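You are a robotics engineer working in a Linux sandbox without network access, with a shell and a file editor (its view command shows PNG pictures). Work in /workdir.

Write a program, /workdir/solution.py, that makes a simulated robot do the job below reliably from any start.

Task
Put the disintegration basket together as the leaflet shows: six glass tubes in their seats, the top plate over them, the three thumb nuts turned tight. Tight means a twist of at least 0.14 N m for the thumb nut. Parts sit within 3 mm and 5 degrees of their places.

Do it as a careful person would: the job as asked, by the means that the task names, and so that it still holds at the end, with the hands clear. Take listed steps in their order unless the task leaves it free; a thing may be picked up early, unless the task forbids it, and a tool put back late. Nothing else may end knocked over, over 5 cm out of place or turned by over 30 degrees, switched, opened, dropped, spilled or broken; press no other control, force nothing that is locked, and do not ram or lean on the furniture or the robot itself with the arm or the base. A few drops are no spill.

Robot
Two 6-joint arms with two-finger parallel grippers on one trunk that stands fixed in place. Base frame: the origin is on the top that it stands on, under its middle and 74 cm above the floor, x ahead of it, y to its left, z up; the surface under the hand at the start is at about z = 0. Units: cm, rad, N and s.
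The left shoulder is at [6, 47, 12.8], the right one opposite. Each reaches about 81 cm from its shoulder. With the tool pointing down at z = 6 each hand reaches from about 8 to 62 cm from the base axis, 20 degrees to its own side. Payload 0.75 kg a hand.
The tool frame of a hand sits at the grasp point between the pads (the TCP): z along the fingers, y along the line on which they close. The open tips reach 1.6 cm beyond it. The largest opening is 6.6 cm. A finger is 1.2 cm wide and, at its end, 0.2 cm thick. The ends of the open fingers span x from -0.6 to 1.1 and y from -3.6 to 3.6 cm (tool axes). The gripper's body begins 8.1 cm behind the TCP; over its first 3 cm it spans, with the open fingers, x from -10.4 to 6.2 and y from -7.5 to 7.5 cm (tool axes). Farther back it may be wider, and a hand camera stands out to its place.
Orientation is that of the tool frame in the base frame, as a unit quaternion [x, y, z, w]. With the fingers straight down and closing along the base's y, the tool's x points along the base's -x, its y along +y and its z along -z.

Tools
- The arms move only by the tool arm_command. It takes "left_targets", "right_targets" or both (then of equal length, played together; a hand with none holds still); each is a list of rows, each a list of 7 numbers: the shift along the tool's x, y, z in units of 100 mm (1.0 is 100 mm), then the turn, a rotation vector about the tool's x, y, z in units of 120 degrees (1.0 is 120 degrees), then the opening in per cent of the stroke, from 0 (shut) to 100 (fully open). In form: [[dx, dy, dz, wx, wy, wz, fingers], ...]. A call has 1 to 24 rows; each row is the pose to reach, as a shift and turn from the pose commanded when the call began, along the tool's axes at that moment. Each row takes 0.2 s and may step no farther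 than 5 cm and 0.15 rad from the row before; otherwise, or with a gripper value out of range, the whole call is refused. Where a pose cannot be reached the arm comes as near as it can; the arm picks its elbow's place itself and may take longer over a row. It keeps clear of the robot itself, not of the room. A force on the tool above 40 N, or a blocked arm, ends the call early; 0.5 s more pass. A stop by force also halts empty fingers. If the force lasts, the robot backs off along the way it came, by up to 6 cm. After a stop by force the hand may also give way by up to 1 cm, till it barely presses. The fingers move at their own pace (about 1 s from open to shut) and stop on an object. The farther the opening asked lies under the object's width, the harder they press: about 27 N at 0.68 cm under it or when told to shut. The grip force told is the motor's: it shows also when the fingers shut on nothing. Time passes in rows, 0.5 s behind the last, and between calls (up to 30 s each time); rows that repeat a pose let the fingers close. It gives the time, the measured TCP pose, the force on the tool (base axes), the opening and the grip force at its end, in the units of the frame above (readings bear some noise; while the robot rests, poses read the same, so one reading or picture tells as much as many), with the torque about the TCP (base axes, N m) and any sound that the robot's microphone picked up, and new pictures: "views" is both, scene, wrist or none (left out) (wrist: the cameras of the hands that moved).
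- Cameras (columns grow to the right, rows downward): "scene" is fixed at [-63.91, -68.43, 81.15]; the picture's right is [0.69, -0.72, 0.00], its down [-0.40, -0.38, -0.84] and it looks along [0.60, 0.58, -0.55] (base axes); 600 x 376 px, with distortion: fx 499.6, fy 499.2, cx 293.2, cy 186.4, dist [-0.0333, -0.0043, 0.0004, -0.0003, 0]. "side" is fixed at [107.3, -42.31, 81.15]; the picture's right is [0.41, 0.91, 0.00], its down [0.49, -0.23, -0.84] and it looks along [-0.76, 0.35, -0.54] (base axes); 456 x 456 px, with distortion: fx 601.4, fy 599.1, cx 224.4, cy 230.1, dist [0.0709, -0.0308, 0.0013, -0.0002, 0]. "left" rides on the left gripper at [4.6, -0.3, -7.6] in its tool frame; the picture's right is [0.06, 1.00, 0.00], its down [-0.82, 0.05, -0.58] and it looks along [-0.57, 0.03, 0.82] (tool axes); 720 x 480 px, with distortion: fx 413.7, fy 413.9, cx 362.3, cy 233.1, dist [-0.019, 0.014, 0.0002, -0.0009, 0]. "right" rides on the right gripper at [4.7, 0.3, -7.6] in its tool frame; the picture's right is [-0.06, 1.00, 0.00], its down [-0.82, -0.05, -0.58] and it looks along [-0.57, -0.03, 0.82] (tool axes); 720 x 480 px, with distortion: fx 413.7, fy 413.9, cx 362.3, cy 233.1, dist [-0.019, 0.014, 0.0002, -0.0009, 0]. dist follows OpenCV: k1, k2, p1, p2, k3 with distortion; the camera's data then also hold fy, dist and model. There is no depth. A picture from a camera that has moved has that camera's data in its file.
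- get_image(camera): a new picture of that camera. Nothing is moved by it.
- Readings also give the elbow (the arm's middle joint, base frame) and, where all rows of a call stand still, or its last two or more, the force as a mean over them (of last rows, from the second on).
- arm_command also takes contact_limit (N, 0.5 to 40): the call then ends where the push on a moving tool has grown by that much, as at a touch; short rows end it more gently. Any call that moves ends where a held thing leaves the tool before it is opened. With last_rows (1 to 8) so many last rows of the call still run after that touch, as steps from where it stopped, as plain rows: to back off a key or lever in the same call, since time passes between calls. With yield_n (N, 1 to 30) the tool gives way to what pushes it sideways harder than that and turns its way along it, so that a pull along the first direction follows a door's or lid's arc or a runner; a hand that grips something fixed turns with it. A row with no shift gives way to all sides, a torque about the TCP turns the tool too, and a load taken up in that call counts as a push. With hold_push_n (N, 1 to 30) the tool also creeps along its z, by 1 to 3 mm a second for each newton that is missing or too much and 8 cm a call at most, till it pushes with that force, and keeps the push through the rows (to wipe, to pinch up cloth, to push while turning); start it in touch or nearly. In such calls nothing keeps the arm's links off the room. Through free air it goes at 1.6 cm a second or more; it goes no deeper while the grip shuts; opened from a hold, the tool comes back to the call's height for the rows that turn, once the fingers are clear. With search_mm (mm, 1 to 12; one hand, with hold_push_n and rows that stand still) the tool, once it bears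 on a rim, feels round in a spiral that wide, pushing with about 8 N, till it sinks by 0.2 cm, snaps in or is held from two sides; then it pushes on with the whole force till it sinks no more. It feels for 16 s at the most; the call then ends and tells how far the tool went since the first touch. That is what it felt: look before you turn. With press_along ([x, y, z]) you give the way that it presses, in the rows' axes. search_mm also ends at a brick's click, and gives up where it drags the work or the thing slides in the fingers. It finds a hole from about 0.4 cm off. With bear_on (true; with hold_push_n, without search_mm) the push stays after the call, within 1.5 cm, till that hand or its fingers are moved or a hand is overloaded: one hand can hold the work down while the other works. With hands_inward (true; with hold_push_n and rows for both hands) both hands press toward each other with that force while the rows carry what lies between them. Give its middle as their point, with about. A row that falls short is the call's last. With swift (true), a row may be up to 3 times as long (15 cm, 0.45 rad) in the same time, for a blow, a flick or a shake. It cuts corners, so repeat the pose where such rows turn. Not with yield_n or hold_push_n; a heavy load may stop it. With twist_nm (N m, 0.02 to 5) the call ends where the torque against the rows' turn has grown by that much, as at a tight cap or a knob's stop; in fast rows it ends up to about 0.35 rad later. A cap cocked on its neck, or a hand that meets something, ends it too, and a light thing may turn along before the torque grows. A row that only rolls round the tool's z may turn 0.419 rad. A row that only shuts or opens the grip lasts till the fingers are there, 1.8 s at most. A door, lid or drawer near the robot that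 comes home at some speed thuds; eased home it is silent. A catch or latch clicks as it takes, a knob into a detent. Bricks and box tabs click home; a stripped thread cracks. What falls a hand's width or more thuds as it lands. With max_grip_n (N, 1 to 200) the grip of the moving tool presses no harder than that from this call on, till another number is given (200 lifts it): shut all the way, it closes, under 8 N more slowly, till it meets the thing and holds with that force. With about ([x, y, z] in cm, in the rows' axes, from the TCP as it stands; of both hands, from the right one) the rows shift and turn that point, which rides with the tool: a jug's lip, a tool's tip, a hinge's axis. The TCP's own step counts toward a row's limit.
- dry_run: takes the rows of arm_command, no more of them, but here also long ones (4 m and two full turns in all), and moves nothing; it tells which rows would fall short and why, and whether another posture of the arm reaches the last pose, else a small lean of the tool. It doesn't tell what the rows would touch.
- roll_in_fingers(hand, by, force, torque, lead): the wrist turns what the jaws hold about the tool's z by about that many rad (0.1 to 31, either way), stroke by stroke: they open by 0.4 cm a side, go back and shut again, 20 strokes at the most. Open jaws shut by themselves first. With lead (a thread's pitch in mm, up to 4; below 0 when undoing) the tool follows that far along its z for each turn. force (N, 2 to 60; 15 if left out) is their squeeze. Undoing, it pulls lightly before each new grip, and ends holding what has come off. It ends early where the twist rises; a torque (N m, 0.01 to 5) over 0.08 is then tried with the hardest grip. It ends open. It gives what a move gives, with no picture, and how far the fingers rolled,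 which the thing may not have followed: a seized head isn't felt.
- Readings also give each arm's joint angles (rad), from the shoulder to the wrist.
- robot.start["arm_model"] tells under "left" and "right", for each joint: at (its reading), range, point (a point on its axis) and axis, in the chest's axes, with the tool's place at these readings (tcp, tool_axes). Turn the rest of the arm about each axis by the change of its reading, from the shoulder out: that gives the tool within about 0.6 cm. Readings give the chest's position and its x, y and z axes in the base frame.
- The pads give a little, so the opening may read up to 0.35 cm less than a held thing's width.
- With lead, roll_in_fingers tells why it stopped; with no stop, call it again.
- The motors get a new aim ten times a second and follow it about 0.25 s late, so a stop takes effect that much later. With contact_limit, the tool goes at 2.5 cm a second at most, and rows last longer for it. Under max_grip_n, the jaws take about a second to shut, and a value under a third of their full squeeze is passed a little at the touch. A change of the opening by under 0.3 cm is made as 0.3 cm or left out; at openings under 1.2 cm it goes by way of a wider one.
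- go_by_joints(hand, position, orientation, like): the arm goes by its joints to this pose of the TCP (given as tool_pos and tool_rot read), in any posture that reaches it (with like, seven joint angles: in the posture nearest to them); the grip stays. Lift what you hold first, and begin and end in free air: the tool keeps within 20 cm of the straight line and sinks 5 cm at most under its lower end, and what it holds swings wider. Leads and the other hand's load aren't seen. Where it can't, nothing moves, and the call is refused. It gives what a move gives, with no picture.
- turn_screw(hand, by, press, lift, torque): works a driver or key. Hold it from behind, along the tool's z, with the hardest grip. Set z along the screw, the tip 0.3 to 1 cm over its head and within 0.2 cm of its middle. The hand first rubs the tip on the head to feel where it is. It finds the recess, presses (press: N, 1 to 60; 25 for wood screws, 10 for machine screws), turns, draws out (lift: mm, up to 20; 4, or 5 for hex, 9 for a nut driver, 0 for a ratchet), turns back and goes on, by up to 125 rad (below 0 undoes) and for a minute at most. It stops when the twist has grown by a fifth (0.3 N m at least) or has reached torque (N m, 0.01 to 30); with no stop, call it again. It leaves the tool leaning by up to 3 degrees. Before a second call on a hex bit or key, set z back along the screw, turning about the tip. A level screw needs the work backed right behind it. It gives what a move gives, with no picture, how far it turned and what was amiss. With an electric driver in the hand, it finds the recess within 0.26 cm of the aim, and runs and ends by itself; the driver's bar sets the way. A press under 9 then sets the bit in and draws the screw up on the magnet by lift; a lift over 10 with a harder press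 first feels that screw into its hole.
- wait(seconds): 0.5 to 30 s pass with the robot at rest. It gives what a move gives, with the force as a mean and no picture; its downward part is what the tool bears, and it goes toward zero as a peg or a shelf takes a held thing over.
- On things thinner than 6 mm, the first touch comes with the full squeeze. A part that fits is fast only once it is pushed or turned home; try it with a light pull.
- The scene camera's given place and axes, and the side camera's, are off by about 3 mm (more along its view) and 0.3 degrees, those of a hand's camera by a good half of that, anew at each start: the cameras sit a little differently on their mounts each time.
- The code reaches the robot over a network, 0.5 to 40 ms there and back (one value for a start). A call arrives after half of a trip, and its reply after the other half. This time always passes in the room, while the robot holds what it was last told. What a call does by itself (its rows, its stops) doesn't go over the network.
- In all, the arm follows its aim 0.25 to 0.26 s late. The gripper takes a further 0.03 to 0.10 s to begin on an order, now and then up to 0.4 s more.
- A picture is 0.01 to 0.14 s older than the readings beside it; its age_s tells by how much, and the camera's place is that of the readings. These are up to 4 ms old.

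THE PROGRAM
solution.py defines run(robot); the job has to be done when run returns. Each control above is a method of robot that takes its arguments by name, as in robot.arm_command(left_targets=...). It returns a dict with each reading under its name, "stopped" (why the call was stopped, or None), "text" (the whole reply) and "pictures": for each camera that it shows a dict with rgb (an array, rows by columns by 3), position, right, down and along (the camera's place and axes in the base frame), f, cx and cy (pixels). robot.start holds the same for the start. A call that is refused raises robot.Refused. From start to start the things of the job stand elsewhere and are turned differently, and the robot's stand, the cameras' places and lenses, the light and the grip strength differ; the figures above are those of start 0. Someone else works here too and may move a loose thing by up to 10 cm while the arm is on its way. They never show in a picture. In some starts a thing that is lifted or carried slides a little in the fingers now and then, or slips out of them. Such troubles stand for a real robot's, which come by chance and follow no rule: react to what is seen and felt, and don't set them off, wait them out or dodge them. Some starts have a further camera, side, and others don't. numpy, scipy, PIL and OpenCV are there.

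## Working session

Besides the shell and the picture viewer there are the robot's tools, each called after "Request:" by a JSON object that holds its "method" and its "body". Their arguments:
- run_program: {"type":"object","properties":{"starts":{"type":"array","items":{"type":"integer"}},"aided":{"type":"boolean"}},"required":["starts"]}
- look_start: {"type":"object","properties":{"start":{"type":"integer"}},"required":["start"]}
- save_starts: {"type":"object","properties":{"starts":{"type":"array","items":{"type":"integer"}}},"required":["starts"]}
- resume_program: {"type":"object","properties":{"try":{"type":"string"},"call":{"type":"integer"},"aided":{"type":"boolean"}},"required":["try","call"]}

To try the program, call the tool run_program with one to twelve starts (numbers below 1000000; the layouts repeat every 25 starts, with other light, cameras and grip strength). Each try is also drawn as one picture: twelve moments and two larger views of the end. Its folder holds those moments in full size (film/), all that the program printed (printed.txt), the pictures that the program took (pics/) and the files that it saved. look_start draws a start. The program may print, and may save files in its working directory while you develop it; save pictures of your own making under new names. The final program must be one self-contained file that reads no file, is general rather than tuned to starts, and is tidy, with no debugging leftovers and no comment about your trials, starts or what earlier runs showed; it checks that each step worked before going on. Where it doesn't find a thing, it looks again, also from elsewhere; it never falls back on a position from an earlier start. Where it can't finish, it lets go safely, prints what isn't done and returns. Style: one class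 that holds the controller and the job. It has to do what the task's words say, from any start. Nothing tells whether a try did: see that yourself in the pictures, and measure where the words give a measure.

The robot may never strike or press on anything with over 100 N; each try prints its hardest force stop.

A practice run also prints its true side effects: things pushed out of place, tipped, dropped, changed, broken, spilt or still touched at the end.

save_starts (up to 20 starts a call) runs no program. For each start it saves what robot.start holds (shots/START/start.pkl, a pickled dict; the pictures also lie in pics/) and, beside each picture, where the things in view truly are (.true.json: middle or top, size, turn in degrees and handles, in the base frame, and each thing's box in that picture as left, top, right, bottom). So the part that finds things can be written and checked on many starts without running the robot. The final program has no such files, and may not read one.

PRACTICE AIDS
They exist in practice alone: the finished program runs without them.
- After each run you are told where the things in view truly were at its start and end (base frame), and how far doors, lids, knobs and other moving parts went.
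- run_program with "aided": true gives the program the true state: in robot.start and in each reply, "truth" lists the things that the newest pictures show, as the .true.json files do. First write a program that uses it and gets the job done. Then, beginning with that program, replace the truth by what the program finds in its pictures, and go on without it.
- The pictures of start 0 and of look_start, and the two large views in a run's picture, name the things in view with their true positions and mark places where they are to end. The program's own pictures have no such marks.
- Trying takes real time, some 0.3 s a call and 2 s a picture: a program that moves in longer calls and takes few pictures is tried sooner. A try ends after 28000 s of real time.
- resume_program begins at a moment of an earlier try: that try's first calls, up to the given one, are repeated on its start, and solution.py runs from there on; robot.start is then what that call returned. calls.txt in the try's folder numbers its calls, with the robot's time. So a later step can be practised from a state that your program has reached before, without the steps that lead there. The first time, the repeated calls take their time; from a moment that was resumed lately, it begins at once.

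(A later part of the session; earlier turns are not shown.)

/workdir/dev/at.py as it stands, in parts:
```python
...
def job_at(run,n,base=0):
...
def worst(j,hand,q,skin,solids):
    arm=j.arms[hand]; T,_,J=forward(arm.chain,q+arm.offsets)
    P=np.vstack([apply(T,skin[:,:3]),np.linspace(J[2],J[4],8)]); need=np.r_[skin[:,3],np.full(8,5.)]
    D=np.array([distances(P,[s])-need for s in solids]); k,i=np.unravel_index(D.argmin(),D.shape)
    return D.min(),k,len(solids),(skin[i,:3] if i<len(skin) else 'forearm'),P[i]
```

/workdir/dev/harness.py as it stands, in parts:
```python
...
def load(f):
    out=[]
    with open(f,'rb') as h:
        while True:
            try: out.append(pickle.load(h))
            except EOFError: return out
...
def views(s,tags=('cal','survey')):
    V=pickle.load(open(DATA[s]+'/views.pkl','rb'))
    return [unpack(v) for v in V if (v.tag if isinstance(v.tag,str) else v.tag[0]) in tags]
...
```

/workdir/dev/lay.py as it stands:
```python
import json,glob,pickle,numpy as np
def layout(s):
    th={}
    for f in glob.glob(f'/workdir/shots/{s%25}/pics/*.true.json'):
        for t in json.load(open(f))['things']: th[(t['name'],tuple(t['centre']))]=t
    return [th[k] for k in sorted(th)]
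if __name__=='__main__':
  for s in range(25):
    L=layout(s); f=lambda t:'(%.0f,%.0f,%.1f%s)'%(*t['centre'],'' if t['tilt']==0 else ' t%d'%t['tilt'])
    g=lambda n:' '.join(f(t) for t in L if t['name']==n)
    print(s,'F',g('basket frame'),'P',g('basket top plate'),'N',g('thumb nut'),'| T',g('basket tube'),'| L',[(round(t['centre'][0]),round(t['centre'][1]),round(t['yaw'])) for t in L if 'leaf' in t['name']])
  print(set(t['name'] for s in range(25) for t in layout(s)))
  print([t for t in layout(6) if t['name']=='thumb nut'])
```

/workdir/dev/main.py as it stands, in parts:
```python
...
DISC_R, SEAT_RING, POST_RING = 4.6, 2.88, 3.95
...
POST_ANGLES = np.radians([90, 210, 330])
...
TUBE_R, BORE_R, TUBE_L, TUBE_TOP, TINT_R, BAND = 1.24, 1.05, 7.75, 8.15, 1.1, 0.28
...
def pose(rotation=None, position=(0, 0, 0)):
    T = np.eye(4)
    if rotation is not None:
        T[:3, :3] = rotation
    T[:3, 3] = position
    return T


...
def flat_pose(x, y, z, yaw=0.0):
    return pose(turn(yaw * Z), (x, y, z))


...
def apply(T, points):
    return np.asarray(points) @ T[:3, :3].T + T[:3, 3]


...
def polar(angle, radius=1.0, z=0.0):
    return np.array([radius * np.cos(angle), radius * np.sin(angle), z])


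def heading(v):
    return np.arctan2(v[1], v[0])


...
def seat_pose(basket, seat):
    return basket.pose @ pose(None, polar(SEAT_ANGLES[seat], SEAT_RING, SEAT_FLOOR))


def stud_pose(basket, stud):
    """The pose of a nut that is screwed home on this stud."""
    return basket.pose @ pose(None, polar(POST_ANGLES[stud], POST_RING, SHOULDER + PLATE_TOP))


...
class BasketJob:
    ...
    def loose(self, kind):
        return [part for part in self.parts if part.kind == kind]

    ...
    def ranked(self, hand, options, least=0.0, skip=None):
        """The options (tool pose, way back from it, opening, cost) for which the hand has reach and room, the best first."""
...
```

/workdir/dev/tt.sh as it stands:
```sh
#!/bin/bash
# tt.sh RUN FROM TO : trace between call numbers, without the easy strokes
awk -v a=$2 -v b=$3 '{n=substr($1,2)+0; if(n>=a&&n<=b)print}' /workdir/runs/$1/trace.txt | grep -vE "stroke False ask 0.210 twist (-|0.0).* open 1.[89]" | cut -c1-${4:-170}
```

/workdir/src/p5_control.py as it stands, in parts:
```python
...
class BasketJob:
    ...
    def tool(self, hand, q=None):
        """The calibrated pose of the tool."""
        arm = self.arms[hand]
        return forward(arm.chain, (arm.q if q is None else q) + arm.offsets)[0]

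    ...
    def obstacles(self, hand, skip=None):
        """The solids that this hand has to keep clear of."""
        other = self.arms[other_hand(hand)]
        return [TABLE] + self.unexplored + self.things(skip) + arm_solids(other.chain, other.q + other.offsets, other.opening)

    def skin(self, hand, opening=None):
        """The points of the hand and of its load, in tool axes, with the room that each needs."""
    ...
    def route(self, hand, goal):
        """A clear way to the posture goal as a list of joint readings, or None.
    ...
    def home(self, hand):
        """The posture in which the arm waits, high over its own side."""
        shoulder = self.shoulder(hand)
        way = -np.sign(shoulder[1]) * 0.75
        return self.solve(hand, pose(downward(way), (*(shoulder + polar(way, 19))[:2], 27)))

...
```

```bash
cd /workdir; dev/tt.sh 040_start10 335 440 150; echo ...; dev/tt.sh 040_start10 590 660 150; python3 - <<'E'
import sys; sys.path.insert(0,'dev')
from lay import layout
for s in (1,6,21):
    print([t for t in layout(s) if t['name']=='basket tube' and t['tilt']>5][:2])
E
```

```text
[338 426s]   SUNK 1.47/1.60 calls 11 off [-0.07 -0.12] F [-2.9 -9.8  4.4]
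[340 428s]   grip right 1.79 -> 1.78 [18.32 -0.52 11.62]
[342 430s]   see basket [17.92 -0.66  0.  ] d [ 0.44 -0.    0.    0.12] 0.88/202 err [-0.28 -0.16 -0.02] t0
[342 430s] STEP 10 [0, 1, 2, 3, 4, 5] True set() set() cpu 26
[344 435s]  take nut z [-0.    0.25 -0.97] o 3.4 c 1.6
[347 442s]   see nut [ 34.76 -36.35   0.06] d [ 0.   -0.11  0.03  0.  ] 1.00/52 err [-0.54 -0.35  0.06] t0
[354 449s]   grip right 0.00 -> 1.88 [ 34.72 -36.71   1.84]
[356 451s]   held nut [-0.17 -0.    1.82] [ 0.25  0.   -0.97] 1.00 err [-0.64 -0.33 -0.05] t1
[356 451s]  mate
[356 451s] TROUBLE there is no room for the hand ['next_nut:1932', 'put_nut_on:1941', 'mate:1766', 'best:1638']
[356 451s]  recover
[357 454s]  set_down
[359 456s]   held nut [-0.17 -0.    1.83] [ 0.25  0.   -0.97] 0.95 err [-0.64 -0.32  0.  ] t1
[361 459s]   press lag [-0.03  0.03  0.15] F [-0.4 -2.1 13.3]
[363 461s]   grip right 2.88 -> 2.87 [ 33.42 -39.7    1.83]
[366 469s] survey
[414 532s]   see basket [17.89 -0.62 -0.01] d [-0.24  0.03 -0.01 -0.04] 0.92/305 err [-0.31 -0.12 -0.03] t0
[415 535s]   found 8 [('b', 17.9, -0.6, 4.6, 1.0), ('n', 17.9, -41.4, 0.6, 0.4300000071525574), ('n', 32.9, -39.2, 0.6, 0.4300000071525574), ('n', 17.
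[415 535s] STEP 11 [0, 1, 2, 3, 4, 5] True set() set() cpu 35
[417 538s]  take nut z [-0.21 -0.12 -0.97] o 3.4 c 0.1
[419 540s]   see nut [ 18.29 -41.44   0.07] d [-0.    0.02  0.01  0.01] 1.00/52 err [-0.41 -0.24  0.07] t0
[426 547s]   grip right 0.00 -> 1.82 [ 18.74 -41.16   1.89]
[428 549s]   held nut [ 0.17 -0.    1.89] [ 0.25  0.   -0.97] 0.92 err [-0.42 -0.23  0.07] t1
[428 549s]  mate
[430 554s]   held nut [ 0.17 -0.01  1.89] [ 0.25  0.   -0.97] 1.00 err [-0.39 -0.05 -0.08] t1
[430 554s]   see basket [17.79 -0.53 -0.04] d [-0.29 -0.1   0.09 -0.04] 0.84/83 err [-0.41 -0.03 -0.07] t0
[433 556s]   held nut [ 0.17 -0.    1.89] [ 0.25  0.   -0.97] 1.00 err [-0.38 -0.1  -0.07] t1
[433 556s]   see basket [17.81 -0.52 -0.03] d [0.08 0.02 0.   0.02] 0.77/84 err [-0.39 -0.02 -0.05] t0
[440 563s]   SUNK 0.44/0.55 calls 7 off [ 0.09 -0.15] F [ 0.2 -1.2  7.6]
...
[591 797s]   held nut [0.47 0.01 1.91] [-0.01 -0.   -1.  ] 0.97 err [-0.38 -0.21 -0.03] t1
[591 797s]   see basket [18.54  1.07  0.12] d [0.62 0.14 0.13 0.12] 0.63/116 err [-0.26 -0.03  0.09] t0
[600 806s]   SUNK 0.48/0.55 calls 9 off [ 0.01 -0.17] F [-1.6 -6.   2.5]
[601 806s]   held nut [0.47 0.01 1.91] [-0.01 -0.   -1.  ] 0.92 err [-0.48 -0.22 -0.01] t1
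[601 806s]   see basket [18.54  1.11  0.12] d [-0.19  0.01  0.04  0.  ] 0.59/99 err [-0.26  0.01  0.09] t0
[604 808s]   held nut [0.47 0.01 1.91] [-0.01 -0.   -1.  ] 0.97 err [-0.45 -0.21 -0.03] t1
[604 808s]   see basket [18.54  1.13  0.13] d [ 0.08 -0.    0.01  0.01] 0.65/109 err [-0.26  0.03  0.1 ] t0
[611 817s]   SUNK 0.64/0.55 calls 7 off [-0.   -0.13] F [-1.6 -6.5  1.2]
[612 817s]   held nut [0.46 0.01 1.91] [-0.01 -0.   -1.  ] 0.85 err [-0.49 -0.21 -0.08] t0
[612 817s]   see basket [18.51  1.31  0.1 ] d [-0.64 -0.03  0.19 -0.03] 0.62/102 err [-0.29  0.01  0.07] t0
[615 819s]   held nut [ 0.17 -0.    2.43] [-0.01 -0.   -1.  ] 0.85 err [-0.57 -0.4  -0.5 ] t6
[615 819s]   see basket [18.8   1.66  0.12] d [-0.68  0.29  0.35  0.03] 0.59/118 err [-0.3  -0.04  0.1 ] t0
[623 827s]   SUNK 0.63/0.55 calls 8 off [-0.11 -0.15] F [ -6.1 -21.2  -2.8]
[624 827s]   held nut [ 0.18 -0.01  2.43] [-0.01 -0.   -1.  ] 0.77 err [-0.61 -0.35 -0.53] t6
[624 827s]   see basket [18.83  1.71  0.13] d [-0.54  0.03  0.05  0.01] 0.70/100 err [-0.27  0.01  0.11] t0
[627 829s]   held nut [ 0.17 -0.02  2.42] [-0.01 -0.   -1.  ] 0.79 err [-0.68 -0.35 -0.56] t6
[627 829s]   see basket [18.85  1.68  0.15] d [ 0.21  0.02 -0.03  0.02] 0.65/111 err [-0.25 -0.02  0.13] t0
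[635 837s]   SUNK 0.65/0.55 calls 8 off [-0.1  -0.02] F [ -4.3 -13.   -0.4]
[636 837s]   held nut [ 0.17 -0.01  2.42] [-0.01 -0.   -1.  ] 0.87 err [-0.66 -0.46 -0.56] t5
[636 837s]   see basket [18.75  1.58  0.09] d [ 0.35 -0.1  -0.1  -0.07] 0.64/100 err [-0.35 -0.12  0.06] t0
[639 839s]   held nut [ 0.17 -0.02  2.42] [-0.01 -0.   -1.  ] 0.82 err [-0.66 -0.42 -0.54] t6
[639 839s]   see basket [18.82  1.68  0.15] d [0.23 0.08 0.11 0.06] 0.63/108 err [-0.28 -0.02  0.12] t0
[646 846s]   SUNK 0.39/0.55 calls 7 off [-0.01 -0.2 ] F [-0.1 -2.6  3.5]
[647 846s]   held nut [ 0.17 -0.02  2.42] [-0.01 -0.   -1.  ] 0.85 err [-0.65 -0.39 -0.49] t5
[647 846s]   see basket [18.83  1.7   0.14] d [-0.39  0.    0.02 -0.01] 0.61/102 err [-0.27  0.    0.11] t0
[649 848s] TROUBLE the nut does not go into its place ['next_nut:1932', 'put_nut_on:1941', 'mate:1781']
[649 848s]  recover
[650 849s]  set_down
[652 854s]   held nut [0.17 0.   2.42] [-0.01 -0.   -1.  ] 0.85 err [-0.61  0.03 -0.43] t6
[654 858s]   press lag [-0.16  0.08  0.02] F [1.5 2.  5.3]
[656 860s]   grip right 2.82 -> 2.81 [28.12 -9.38  2.31]
[658 866s] survey
[{'name': 'basket tube', 'centre': [12.0, 32.9, 1.7], 'size': [2.5, 2.5, 7.8], 'yaw': 49.0, 'tilt': 83, 'foot_top_z': [-0.5, 3.9]}, {'name': 'basket tube', 'centre': [15.9, 14.2, 1.2], 'size': [2.5, 2.5, 7.8], 'yaw': 1.0, 'tilt': 90, 'foot_top_z': [-0.6, 3.0]}]
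[{'name': 'basket tube', 'centre': [3.4, 17.7, 1.2], 'size': [2.5, 2.5, 7.8], 'yaw': 90.0, 'tilt': 90, 'foot_top_z': [-0.3, 2.7]}, {'name': 'basket tube', 'centre': [18.1, 36.4, 1.2], 'size': [2.5, 2.5, 7.8], 'yaw': -4.0, 'tilt': 90, 'foot_top_z': [-0.3, 2.7]}]
[{'name': 'basket tube', 'centre': [9.9, 6.1, 1.3], 'size': [2.5, 2.5, 7.8], 'yaw': 123.0, 'tilt': 90, 'foot_top_z': [-0.5, 3.0]}, {'name': 'basket tube', 'centre': [13.7, 31.7, 1.2], 'size': [2.5, 2.5, 7.8], 'yaw': -168.0, 'tilt': 90, 'foot_top_z': [-0.3, 2.7]}]
```

```bash
cd /workdir/dev; ./tt.sh 040_start10 570 591 150; python3 zoom.py 040_start10 591,604 200 40 560 300
```

```text
[570 765s]   see basket [18.51  0.99 -0.06] d [-0.26  0.03  0.   -0.07] 0.92/280 err [-0.29 -0.11 -0.09] t0
[571 769s] STEP 13 [0, 1, 2, 3, 4, 5] True {1} {1} cpu 40
[573 772s]  take nut z [ 0.  0. -1.] o 3.4 c -1.8
[575 776s]   see nut [ 33.5  -39.35   0.12] d [-0.    0.06  0.07 -0.01] 0.90/52 err [-0.5  -0.25  0.12] t0
[582 783s]   grip right 0.00 -> 1.88 [ 33.42 -39.01   2.  ]
[584 785s]   held nut [0.47 0.   1.9 ] [-0. -0. -1.] 0.90 err [-0.5  -0.3   0.13] t1
[584 785s]  mate
[587 794s]   held nut [0.47 0.   1.9 ] [-0.01 -0.   -1.  ] 1.00 err [-0.44 -0.11  0.02] t1
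[587 794s]   see basket [18.39  0.95 -0.  ] d [ 0.31 -0.12 -0.04  0.06] 0.75/138 err [-0.41 -0.15 -0.03] t0
[591 797s]   held nut [0.47 0.01 1.91] [-0.01 -0.   -1.  ] 0.97 err [-0.38 -0.21 -0.03] t1
[591 797s]   see basket [18.54  1.07  0.12] d [0.62 0.14 0.13 0.12] 0.63/116 err [-0.26 -0.03  0.09] t0
```

View /workdir/v/a.png

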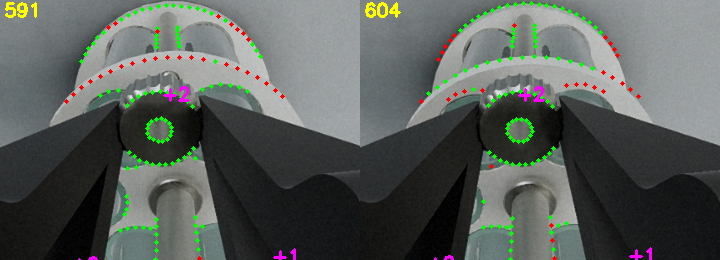

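```bash
cd /workdir/dev; cat > d35.py <<'E'
from vw import *
import re,os
rows=[]
for d in sorted(glob.glob('/workdir/runs/03[45]_*')+glob.glob('/workdir/runs/04*')):
    if not os.path.exists(d+'/trace.txt'): continue
    V={v.n:v for v in load(d+'/views.pkl')}; Ns=sorted(V)
    for l in open(d+'/trace.txt'):
        m=re.match(r'\[(\d+) .*SUNK (-?[\d.]+)/0.55 calls (\d+).*F (.*)',l)
        if not m: continue
        n=int(m[1]); k=next((i for i,x in enumerate(Ns) if x>n),None)
        if k is None or k+1>=len(Ns): continue
        v,w=V[Ns[k]],V[Ns[k+1]]
        if v.n!=n+1 or not v.load: print(d[-12:],n,m[2],'no view'); continue
        held=(w.load or v.load).held; nut=v.tool@held
        st=min((stud_pose(w.basket,s) for s in range(3)),key=lambda S:norm((S-nut)[:2,3]))
        T=[t for t in v.truth if t['name']=='thumb nut']; F=[t for t in v.truth if t['name']=='basket frame']
        if not T or not F: continue
        t=min(T,key=lambda t:norm(t['centre']-nut[:3,3])); f=F[0]
        ds=min(norm(np.array(f['centre'])[:2]+polar(np.radians(f['yaw'])+a,POST_RING)[:2]-t['centre'][:2]) for a in POST_ANGLES)
        miss=(nut-st)[:3,3]-.45*Z
        rows.append((t['centre'][2],d[-12:],n,float(m[2]),int(m[3]),ds,norm(miss[:2]),miss[2],t['tilt'],m[4],w.load is None))
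for r in sorted(rows): print('z %.1f %s %d sunk %.2f calls %d trueoff %.2f | miss %.2f dz %.2f tilt %d F %s released %s'%r)
E
python3 d35.py
```

```text
s/034_start1 442 0.22 no view
/034_start10 826 0.10 no view
/034_start13 402 0.00 no view
/034_start13 440 0.24 no view
/034_start13 714 -0.13 no view
/034_start13 1157 0.03 no view
/034_start22 855 0.06 no view
s/035_start0 1410 0.18 no view
s/035_start0 1427 0.20 no view
s/035_start0 1436 0.22 no view
s/035_start0 1447 0.06 no view
s/035_start0 1458 -0.33 no view
s/035_start0 1566 0.09 no view
s/035_start0 1587 -0.30 no view
/035_start10 571 0.04 no view
/035_start13 378 0.23 no view
/035_start13 388 0.25 no view
/035_start18 995 0.23 no view
/035_start18 1030 0.24 no view
/040_start10 734 -0.19 no view
z 9.3 /034_start13 458 sunk 0.70 calls 12 trueoff 0.04 | miss 0.30 dz -0.34 tilt 0 F [-2.8 -8.3  2.3] released False
z 9.3 /034_start13 722 sunk 0.37 calls 6 trueoff 0.05 | miss 0.09 dz 0.18 tilt 0 F [-2.9 -7.8  8.6] released True
z 9.3 /034_start13 1171 sunk 0.51 calls 10 trueoff 0.02 | miss 0.03 dz 0.06 tilt 0 F [ -2.6 -10.5   3.8] released True
z 9.3 /034_start14 492 sunk 0.56 calls 7 trueoff 0.02 | miss 0.06 dz 0.03 tilt 0 F [-2.4 -9.6  1.4] released True
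z 9.3 /034_start14 671 sunk 0.46 calls 8 trueoff 0.03 | miss 0.04 dz 0.10 tilt 0 F [-1.4 -4.1  6.3] released True
z 9.3 /034_start14 1268 sunk 0.51 calls 8 trueoff 0.05 | miss 0.02 dz 0.02 tilt 0 F [-0.9 -3.9  4.1] released True
z 9.3 /034_start17 446 sunk 0.49 calls 9 trueoff 0.05 | miss 0.07 dz 0.07 tilt 0 F [-2.5 -9.   1.3] released True
z 9.3 /034_start17 624 sunk 0.46 calls 5 trueoff 0.06 | miss 0.03 dz 0.05 tilt 0 F [-0.7 -5.4  1.1] released True
z 9.3 /034_start17 803 sunk 0.56 calls 5 trueoff 0.03 | miss 0.03 dz -0.03 tilt 0 F [ -1.  -10.    0.9] released True
z 9.3 /034_start18 461 sunk 0.51 calls 9 trueoff 0.05 | miss 0.05 dz 0.05 tilt 0 F [-1.1 -3.1  5.8] released True
z 9.3 /034_start22 662 sunk 0.46 calls 16 trueoff 0.09 | miss 0.05 dz 0.02 tilt 1 F [-1.5 -3.2  4.5] released True
z 9.3 /034_start22 866 sunk 0.42 calls 7 trueoff 0.03 | miss 0.07 dz 0.09 tilt 0 F [ -2.5 -14.7  -0.1] released True
z 9.3 /034_start22 1053 sunk 0.49 calls 8 trueoff 0.04 | miss 0.03 dz -0.01 tilt 0 F [ -2.4 -13.1   2.3] released True
z 9.3 /035_start10 382 sunk 0.47 calls 5 trueoff 0.12 | miss 0.10 dz 0.04 tilt 0 F [-1.2 -5.8  2.8] released True
z 9.3 /035_start10 584 sunk 0.55 calls 10 trueoff 0.09 | miss 0.08 dz 0.01 tilt 0 F [-2.2 -7.8  1. ] released True
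z 9.3 /035_start13 835 sunk 0.54 calls 8 trueoff 0.08 | miss 0.06 dz 0.03 tilt 0 F [-1.5 -6.9  3.9] released True
z 9.3 /035_start18 1127 sunk 0.48 calls 7 trueoff 0.06 | miss 0.07 dz 0.07 tilt 0 F [ -3.3 -10.3  -0.1] released True
z 9.3 /040_start10 440 sunk 0.44 calls 7 trueoff 0.01 | miss 0.02 dz 0.06 tilt 0 F [ 0.2 -1.2  7.6] released True
z 9.3 /040_start10 611 sunk 0.64 calls 7 trueoff 0.05 | miss 0.27 dz -0.07 tilt 0 F [-1.6 -6.5  1.2] released False
z 9.3 /040_start10 747 sunk 0.38 calls 10 trueoff 0.05 | miss 0.14 dz 0.18 tilt 0 F [-1.5 -0.8  7. ] released True
z 9.3 /040_start13 367 sunk 0.65 calls 7 trueoff 0.03 | miss 0.20 dz -0.16 tilt 0 F [-1.4 -5.8  2.1] released False
z 9.3 /040_start13 378 sunk 0.62 calls 7 trueoff 0.06 | miss 0.23 dz -0.14 tilt 0 F [ -4. -11.   3.] released True
z 9.3 /040_start13 592 sunk 0.44 calls 8 trueoff 0.04 | miss 0.03 dz 0.10 tilt 0 F [-2.6 -8.8  3.7] released True
z 9.3 /040_start13 790 sunk 0.38 calls 10 trueoff 0.08 | miss 0.10 dz 0.21 tilt 0 F [-0.6 -2.9  6.6] released True
z 9.3 s/034_start0 537 sunk 0.54 calls 10 trueoff 0.07 | miss 0.07 dz 0.06 tilt 0 F [-0.9 -4.8  4.9] released True
z 9.3 s/034_start0 804 sunk 0.56 calls 6 trueoff 0.07 | miss 0.01 dz 0.00 tilt 0 F [ -2.1 -12.5  -1.4] released True
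z 9.3 s/034_start1 629 sunk 0.51 calls 5 trueoff 0.08 | miss 0.05 dz 0.04 tilt 0 F [-0.6 -2.6  5.4] released True
z 9.3 s/035_start0 695 sunk 0.50 calls 6 trueoff 0.02 | miss 0.09 dz 0.06 tilt 0 F [-0.5 -4.3  4.1] released True
z 9.3 s/035_start0 928 sunk 0.56 calls 10 trueoff 0.03 | miss 0.02 dz 0.03 tilt 0 F [ -2.6 -11.1  -0.9] released True
z 9.3 s/040_start0 463 sunk 0.45 calls 6 trueoff 0.08 | miss 0.01 dz 0.12 tilt 0 F [ -3.7 -13.8   2.8] released True
z 9.3 s/040_start0 737 sunk 0.51 calls 7 trueoff 0.06 | miss 0.03 dz 0.07 tilt 0 F [ -3.2 -20.5  -1.8] released True
z 9.3 s/040_start0 936 sunk 0.65 calls 8 trueoff 0.01 | miss 0.09 dz -0.06 tilt 0 F [-0.3 -3.3  4.3] released True
z 9.3 s/040_start5 369 sunk 0.49 calls 7 trueoff 0.09 | miss 0.03 dz 0.03 tilt 0 F [ -2.  -12.3   2.7] released True
z 9.3 s/040_start5 690 sunk 0.55 calls 7 trueoff 0.04 | miss 0.02 dz 0.03 tilt 0 F [-0.9 -4.7  4. ] released True
z 9.3 s/040_start5 901 sunk 0.50 calls 3 trueoff 0.07 | miss 0.01 dz 0.03 tilt 0 F [-0.6 -0.3  5.9] released True
z 9.3 s/040_start8 437 sunk 0.35 calls 9 trueoff 0.05 | miss 0.04 dz 0.16 tilt 0 F [ 0.1 -3.   8.4] released True
z 9.3 s/040_start8 719 sunk 0.45 calls 7 trueoff 0.05 | miss 0.03 dz 0.06 tilt 0 F [ -1.4 -12.1   3.2] released True
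z 9.3 s/040_start8 984 sunk 0.39 calls 8 trueoff 0.11 | miss 0.08 dz 0.18 tilt 0 F [ -1.7 -15.5   2. ] released True
z 9.4 /034_start10 570 sunk 0.46 calls 9 trueoff 0.05 | miss 0.05 dz 0.09 tilt 2 F [-3.  -7.3  0.9] released True
z 9.4 /034_start13 422 sunk 0.61 calls 7 trueoff 0.09 | miss 0.38 dz -0.20 tilt 4 F [-2.6 -8.1 -2.1] released False
z 9.4 /040_start10 600 sunk 0.48 calls 9 trueoff 0.13 | miss 0.20 dz 0.08 tilt 1 F [-1.6 -6.   2.5] released False
z 9.6 /034_start10 834 sunk 0.25 calls 6 trueoff 0.12 | miss 0.07 dz 0.33 tilt 3 F [ -0.7 -10.7  10.6] released True
z 9.6 /034_start13 410 sunk 0.30 calls 6 trueoff 0.29 | miss 0.20 dz 0.12 tilt 12 F [-4.8 -9.2  2. ] released False
z 9.6 /035_start13 398 sunk 0.26 calls 7 trueoff 0.09 | miss 0.11 dz 0.31 tilt 2 F [ -2.9 -11.4   6.8] released True
z 9.6 s/034_start1 820 sunk 0.28 calls 13 trueoff 0.16 | miss 0.09 dz 0.30 tilt 1 F [ -2.8 -12.    2.3] released True
z 9.6 s/035_start0 1677 sunk 0.40 calls 7 trueoff 0.12 | miss 0.11 dz 0.20 tilt 1 F [ -5.5 -18.2  -2.5] released True
z 9.7 s/034_start1 452 sunk 0.34 calls 7 trueoff 0.08 | miss 0.07 dz 0.24 tilt 4 F [-0.3 -5.2  3.6] released True
z 9.8 /034_start13 482 sunk 0.65 calls 6 trueoff 0.31 | miss 0.28 dz -0.07 tilt 7 F [ -4.  -11.7  -2.1] released False
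z 9.8 /034_start13 494 sunk 0.63 calls 7 trueoff 0.49 | miss 0.11 dz -0.06 tilt 7 F [-0.9 -2.1  4.8] released True
z 9.8 /035_start18 1005 sunk 0.26 calls 7 trueoff 0.26 | miss 0.24 dz 0.28 tilt 6 F [-2.1 -4.2  7.8] released False
z 9.8 /035_start18 1020 sunk 0.27 calls 11 trueoff 0.46 | miss 0.33 dz 0.28 tilt 6 F [ -3.8 -11.5   3.7] released False
z 9.8 /035_start18 1041 sunk 0.27 calls 8 trueoff 0.52 | miss 0.47 dz 0.29 tilt 6 F [ -3.5 -11.2   4.6] released False
z 9.8 /040_start10 623 sunk 0.63 calls 8 trueoff 0.20 | miss 0.32 dz -0.07 tilt 6 F [ -6.1 -21.2  -2.8] released False
z 9.8 /040_start10 635 sunk 0.65 calls 8 trueoff 0.65 | miss 0.22 dz -0.05 tilt 5 F [ -4.3 -13.   -0.4] released False
z 9.8 s/035_start0 1542 sunk 0.30 calls 5 trueoff 0.28 | miss 0.24 dz 0.32 tilt 1 F [ -3.7 -11.5   6.3] released False
z 9.8 s/035_start0 1554 sunk 0.29 calls 8 trueoff 0.29 | miss 0.26 dz 0.30 tilt 1 F [0.6 2.1 7. ] released False
z 9.8 s/035_start0 1577 sunk 0.31 calls 6 trueoff 0.28 | miss 0.21 dz 0.28 tilt 1 F [ -5.7 -19.4   2.5] released False
z 10.0 /034_start13 471 sunk 0.48 calls 8 trueoff 0.40 | miss 0.28 dz 0.08 tilt 11 F [-2.3 -5.7  1.4] released False
z 10.0 /040_start10 646 sunk 0.39 calls 7 trueoff 0.30 | miss 0.32 dz 0.17 tilt 5 F [-0.1 -2.6  3.5] released False
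```

```bash
cd /workdir/dev; cat > d36.py <<'E'
from vw import *
import re,os
rows=[]
for d in sorted(glob.glob('/workdir/runs/03[45]_*')+glob.glob('/workdir/runs/04*')):
    if not os.path.exists(d+'/trace.txt'): continue
    V={v.n:v for v in load(d+'/views.pkl')}; Ns=sorted(V)
    for l in open(d+'/trace.txt'):
        m=re.match(r'\[(\d+) .*SUNK (-?[\d.]+)/0.78 calls (\d+).*F (.*)',l)
        if not m: continue
        n=int(m[1]); k=next((i for i,x in enumerate(Ns) if x>n),None)
        if k is None or k+1>=len(Ns): continue
        v,w=V[Ns[k]],V[Ns[k+1]]
        if v.n!=n+1 or not v.load: continue
        held=(w.load or v.load).held; nut=v.tool@held
        st=min((seat_pose(w.basket,s) for s in range(6)),key=lambda S:norm((S-nut)[:2,3]))
        T=[t for t in v.truth if t['name']=='basket tube']
        t=min(T,key=lambda t:norm(t['centre']-apply(nut,3.9*Z)))
        miss=(nut-st)[:3,3]
        rows.append((norm(miss[:2])+max(miss[2],-.1),t['centre'][2],d[-12:],n,float(m[2]),norm(miss[:2]),miss[2],t['tilt'],w.load is None))
print(len(rows))
for r in sorted(rows)[-12:]: print('%.2f z %.1f %s %d sunk %.2f | miss %.2f dz %.2f tilt %d released %s'%r)
E
python3 d36.py; cat > d37.py <<'E'
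from at import *
j=job_at('040_start10',356); V={v.n:v for v in load('/workdir/runs/040_start10/views.pkl')}
h='right'; nut=min(j.loose('nut'),key=lambda n:norm(n.pose[:2,3]-(34.7,-36.3))); nut.held=V[359].load.held; nut.width=1.88; j.arms[h].load=nut
basket=j.basket; facing=heading(-nut.held[0,:3]); print(j.tool(h),facing)
places=[Record(stud=k, offset=flat_pose(*polar(a, POST_RING, TUBE_TOP), a + np.pi + aside - facing), cost=abs(aside)) for k, a in enumerate(POST_ANGLES) for aside in (0, 0.5, -0.5)]
R=j.ranked(h,[Record(**vars(p),pose=basket.pose@p.offset@inv(nut.held),back=3.2*Z,opening=2.6) for p in places],-.2)
print(len(R)); print(worst(j,h,j.arms[h].q,j.skin(h),j.obstacles(h)))
for r in R: print(r.stud,r.hover,j.route(h,r.hover) is not None)
print(j.arms[h].q, j.route(h,j.home(h)) is not None)
E
python3 d37.py
```

```text
108
0.22 z 4.3 /034_start10 265 sunk 0.65 | miss 0.10 dz 0.12 tilt 2 released True
0.23 z 4.3 /040_start10 220 sunk 0.66 | miss 0.10 dz 0.12 tilt 1 released True
0.25 z 3.9 /040_start14 159 sunk 0.58 | miss 0.06 dz 0.19 tilt 0 released True
0.27 z 4.3 s/034_start0 255 sunk 0.76 | miss 0.21 dz 0.06 tilt 0 released True
0.30 z 4.3 /040_start10 189 sunk 0.62 | miss 0.19 dz 0.11 tilt 2 released True
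0.32 z 4.5 s/040_start0 150 sunk 0.57 | miss 0.07 dz 0.25 tilt 2 released True
0.32 z 7.5 /040_start14 592 sunk 0.63 | miss 0.13 dz 0.19 tilt 1 released True
0.35 z 4.4 s/035_start0 519 sunk 0.70 | miss 0.17 dz 0.19 tilt 1 released True
0.38 z 4.3 /040_start13 267 sunk 0.72 | miss 0.32 dz 0.06 tilt 3 released True
0.39 z 7.4 /040_start14 571 sunk 0.74 | miss 0.22 dz 0.17 tilt 3 released False
0.41 z 4.3 /040_start10 253 sunk 0.43 | miss 0.08 dz 0.33 tilt 0 released True
0.41 z 4.3 /034_start14 319 sunk 0.52 | miss 0.16 dz 0.25 tilt 1 released True
[[  0.     1.     0.    34.68]
 [  0.97  -0.     0.25 -36.77]
 [  0.25   0.    -0.97   4.88]
 [  0.     0.     0.     1.  ]] -1.5681060608771542
2
(np.float64(0.30311089580173134), np.int64(3), 51, array([ 2.6 ,  3.64, -4.  ]), array([ 38.31, -35.27,   9.42]))
0 [1.28 0.47 1.25 0.26 1.53 0.94] False
1 [ 1.33  0.46  1.26 -0.17  1.52 -1.07] False
[ 0.17 -0.02  2.26  0.38  0.84  1.51] True
```

```bash
cd /workdir/dev; cat >> d37.py <<'E'
def dbg(j,h,goal,most=16):
    orig=j.room; n=[0]
    def room(hand,post,skin,solids):
        r=orig(hand,post,skin,solids)
        if len(post)>1 and n[0]<most:
            n[0]+=1; k=int(np.argmin([orig(hand,[q],skin,solids) for q in post])); w=worst(j,hand,post[k],skin,solids)
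            print('  leg',j.tool(hand,post[0])[:3,3],'->',j.tool(hand,post[-1])[:3,3],'%.2f'%r,k,'/',len(post),w[1:])
        return r
    j.room=room; r=j.route(h,goal); del j.room; print(r is not None)
dbg(j,h,R[0].hover); dbg(j,h,j.home(h))
print('start 0'); j=job_at('040_start0',610); h='left'; print(worst(j,h,j.arms[h].q,j.skin(h),j.obstacles(h)),j.tool(h)); dbg(j,h,j.home(h))
E
python3 d37.py | tail -n +10 | sed 's/np.int64//g;s/array//g;s/np.float64//g' | cut -c1-170
```

```text
  leg [ 34.8  -36.7    6.24] -> [ 34.68 -36.77  11.8 ] 0.20 1 / 5 ((3), 51, ([ 2.6 ,  3.64, -4.  ]), ([ 38.5 , -35.18,  12.15]))
  leg [ 34.87 -36.67   6.25] -> [ 34.68 -36.77  14.8 ] 0.13 1 / 7 ((3), 51, ([ 2.6 ,  3.64, -4.  ]), ([ 38.63, -35.12,  12.18]))
  leg [ 34.96 -36.63   6.2 ] -> [ 34.68 -36.77  18.8 ] -0.00 2 / 10 ((3), 51, ([ 2.6 ,  3.64, -4.  ]), ([ 38.97, -34.99,  13.45]))
  leg [ 35.06 -36.6    6.13] -> [ 34.68 -36.77  23.8 ] -0.27 5 / 14 ((3), 51, ([ 2.6,  7.5, -7.4]), ([ 43.59, -35.61,  20.54]))
  leg [ 34.92 -35.64   5.18] -> [14.43 -1.76 13.15] -5.25 12 / 33 ((3), 51, ([-12. ,   2.6,  -8.6]), ([ 44.82, -29.52,  13.79]))
  leg [ 34.92 -35.64   5.18] -> [14.43 -1.76 13.15] -5.25 12 / 33 ((3), 51, ([-12. ,   2.6,  -8.6]), ([ 44.82, -29.52,  13.79]))
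  leg [ 34.92 -35.64   5.18] -> [14.43 -1.76 13.15] -5.25 12 / 33 ((3), 51, ([-12. ,   2.6,  -8.6]), ([ 44.82, -29.52,  13.79]))
  leg [ 34.74 -36.74   6.21] -> [ 34.68 -36.77   8.88] 0.27 0 / 3 ((3), 51, ([ 2.6 ,  3.64, -4.  ]), ([ 38.37, -35.24,  10.74]))
  leg [ 34.88 -35.67   9.12] -> [14.43 -1.76 13.15] -3.72 11 / 33 ((3), 51, ([-12. ,   2.6,  -8.6]), ([ 44.51, -31.7 ,  16.67]))
  leg [ 34.97 -35.61   5.28] -> [14.43 -1.76 17.15] -4.98 11 / 33 ((3), 51, ([-12. ,   2.6,  -8.6]), ([ 45.1 , -31.03,  14.76]))
  leg [ 34.74 -36.74   6.21] -> [ 34.68 -36.77   8.88] 0.27 0 / 3 ((3), 51, ([ 2.6 ,  3.64, -4.  ]), ([ 38.37, -35.24,  10.74]))
  leg [ 34.92 -35.65   9.23] -> [14.43 -1.76 17.15] -3.28 11 / 33 ((3), 51, ([-12. ,   2.6,  -8.6]), ([ 44.78, -31.44,  17.96]))
  leg [ 34.82 -36.69   6.18] -> [ 34.68 -36.77  12.88] 0.17 1 / 6 ((3), 51, ([ 2.6 ,  3.64, -4.  ]), ([ 38.54, -35.16,  12.04]))
  leg [ 35.04 -35.61   5.37] -> [14.43 -1.76 21.15] -4.83 11 / 34 ((3), 51, ([-12. ,   2.6,  -8.6]), ([ 45.58, -31.22,  15.88]))
  leg [ 34.82 -36.69   6.18] -> [ 34.68 -36.77  12.88] 0.17 1 / 6 ((3), 51, ([ 2.6 ,  3.64, -4.  ]), ([ 38.54, -35.16,  12.04]))
  leg [ 34.84 -36.69   6.12] -> [ 34.68 -36.77  13.8 ] 0.16 1 / 7 ((3), 51, ([ 2.6 ,  3.64, -4.  ]), ([ 38.57, -35.15,  11.91]))
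False
  leg [ 34.8  -36.7    6.24] -> [ 34.68 -36.77  11.8 ] 0.20 1 / 5 ((3), 51, ([ 2.6 ,  3.64, -4.  ]), ([ 38.5 , -35.18,  12.15]))
  leg [ 34.87 -36.67   6.25] -> [ 34.68 -36.77  14.8 ] 0.13 1 / 7 ((3), 51, ([ 2.6 ,  3.64, -4.  ]), ([ 38.63, -35.12,  12.18]))
  leg [ 34.96 -36.63   6.2 ] -> [ 34.68 -36.77  18.8 ] -0.00 2 / 10 ((3), 51, ([ 2.6 ,  3.64, -4.  ]), ([ 38.97, -34.99,  13.45]))
  leg [ 34.3  -36.08   5.97] -> [ 19.89 -34.05  27.  ] -1.26 1 / 21 ((3), 51, ([ 2.6,  7.5, -7.4]), ([ 40.67, -33.05,  15.17]))
  leg [ 34.3  -36.08   5.97] -> [ 19.89 -34.05  27.  ] -1.26 1 / 21 ((3), 51, ([ 2.6,  7.5, -7.4]), ([ 40.67, -33.05,  15.17]))
  leg [ 34.3  -36.08   5.97] -> [ 19.89 -34.05  27.  ] -1.26 1 / 21 ((3), 51, ([ 2.6,  7.5, -7.4]), ([ 40.67, -33.05,  15.17]))
  leg [ 34.74 -36.74   6.21] -> [ 34.68 -36.77   8.88] 0.27 0 / 3 ((3), 51, ([ 2.6 ,  3.64, -4.  ]), ([ 38.37, -35.24,  10.74]))
  leg [ 34.15 -36.14   9.84] -> [ 19.89 -34.05  27.  ] -0.62 0 / 20 ((3), 51, ([ 2.6,  7.5, -7.4]), ([ 41.33, -34.55,  17.82]))
  leg [ 34.47 -36.09   6.  ] -> [ 19.89 -34.05  31.  ] -1.58 1 / 23 ((3), 51, ([ 2.6,  7.5, -7.4]), ([ 41.06, -33.2 ,  15.23]))
  leg [ 34.74 -36.74   6.21] -> [ 34.68 -36.77   8.88] 0.27 0 / 3 ((3), 51, ([ 2.6 ,  3.64, -4.  ]), ([ 38.37, -35.24,  10.74]))
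  leg [ 34.3  -36.13   9.95] -> [ 19.89 -34.05  31.  ] -0.71 0 / 21 ((3), 51, ([ 2.6,  7.5, -7.4]), ([ 41.49, -34.58,  17.93]))
  leg [ 34.82 -36.69   6.18] -> [ 34.68 -36.77  12.88] 0.17 1 / 6 ((3), 51, ([ 2.6 ,  3.64, -4.  ]), ([ 38.54, -35.16,  12.04]))
  leg [ 34.63 -36.12   5.99] -> [ 19.89 -34.05  35.  ] -1.97 1 / 26 ((3), 51, ([ 2.6,  7.5, -7.4]), ([ 41.47, -33.43,  15.19]))
  leg [ 34.82 -36.69   6.18] -> [ 34.68 -36.77  12.88] 0.17 1 / 6 ((3), 51, ([ 2.6 ,  3.64, -4.  ]), ([ 38.54, -35.16,  12.04]))
  leg [ 34.84 -36.69   6.12] -> [ 34.68 -36.77  13.8 ] 0.16 1 / 7 ((3), 51, ([ 2.6 ,  3.64, -4.  ]), ([ 38.57, -35.15,  11.91]))
  leg [ 34.84 -36.69   6.12] -> [ 34.68 -36.77  13.8 ] 0.16 1 / 7 ((3), 51, ([ 2.6 ,  3.64, -4.  ]), ([ 38.57, -35.15,  11.91]))
True
start 0
((2.266812278610028), (32), 52, ([ 0.85, -1.3 ,  1.6 ]), ([18.82,  5.89, 10.3 ])) [[-0.3   0.74  0.6  19.08]
 [ 0.32  0.67 -0.67  7.57]
 [-0.9  -0.01 -0.43 11.75]
 [ 0.    0.    0.    1.  ]]
  leg [20.33  8.02 13.27] -> [19.9  34.04 27.  ] 0.14 5 / 43 ((46), 52, ([-3.2, -7.5, -7.4]), ([16.88,  7.64, 21.77]))
  leg [19.13  7.55 12.98] -> [19.08  7.57 15.46] 0.77 2 / 3 ((46), 52, ([-2.15, -1.43, -3.  ]), ([16.84,  7.93, 18.71]))
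  leg [20.37  8.07 16.26] -> [19.9  34.04 30.  ] -0.06 0 / 41 ((46), 52, ([-1.56, -2.8 , -2.1 ]), ([17.48,  6.95, 18.53]))
  leg [19.23  7.51 13.03] -> [19.08  7.57 19.46] -0.93 5 / 6 ((46), 52, ([-0.53, -1.71,  0.6 ]), ([18.33,  5.85, 19.68]))
  leg [20.34  8.   12.6 ] -> [19.9  34.04 27.  ] 0.02 5 / 43 ((46), 52, ([-3.2, -7.5, -7.4]), ([16.94,  7.56, 21.21]))
  leg [20.34  8.   12.6 ] -> [19.9  34.04 27.  ] 0.02 5 / 43 ((46), 52, ([-3.2, -7.5, -7.4]), ([16.94,  7.56, 21.21]))
  leg [20.34  8.   12.6 ] -> [19.9  34.04 27.  ] 0.02 5 / 43 ((46), 52, ([-3.2, -7.5, -7.4]), ([16.94,  7.56, 21.21]))
  leg [19.14  7.55 13.08] -> [19.08  7.57 15.75] 0.67 2 / 3 ((46), 52, ([-1.56, -1.36, -2.1 ]), ([17.26,  7.56, 18.08]))
  leg [20.35  8.15 16.44] -> [19.9  34.04 27.  ] -0.11 0 / 40 ((46), 52, ([-1.56, -2.8 , -2.1 ]), ([17.47,  7.03, 18.72]))
  leg [20.31  7.88 12.67] -> [19.9  34.04 31.  ] -0.29 5 / 46 ((46), 52, ([-3.2, -7.5, -7.4]), ([16.77,  7.03, 21.7 ]))
  leg [19.14  7.55 13.08] -> [19.08  7.57 15.75] 0.67 2 / 3 ((46), 52, ([-1.56, -1.36, -2.1 ]), ([17.26,  7.56, 18.08]))
  leg [20.34  8.04 16.55] -> [19.9  34.04 31.  ] -0.23 0 / 42 ((46), 52, ([-1.56, -2.8 , -2.1 ]), ([17.46,  6.93, 18.82]))
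  leg [19.24  7.51 13.08] -> [19.08  7.57 19.75] -0.99 5 / 6 ((46), 52, ([-0.34, -1.51,  1.1 ]), ([18.72,  5.71, 19.59]))
  leg [20.3   7.77 12.75] -> [19.9  34.04 35.  ] -0.48 6 / 48 ((46), 52, ([-3.2, -7.5, -7.4]), ([17.84,  6.75, 22.85]))
  leg [19.24  7.51 13.08] -> [19.08  7.57 19.75] -0.99 5 / 6 ((46), 52, ([-0.34, -1.51,  1.1 ]), ([18.72,  5.71, 19.59]))
  leg [19.11  7.56 13.1 ] -> [19.08  7.57 14.46] 1.19 1 / 2 ((46), 52, ([-2.15, -1.43, -3.  ]), ([16.84,  7.93, 17.71]))
False
```

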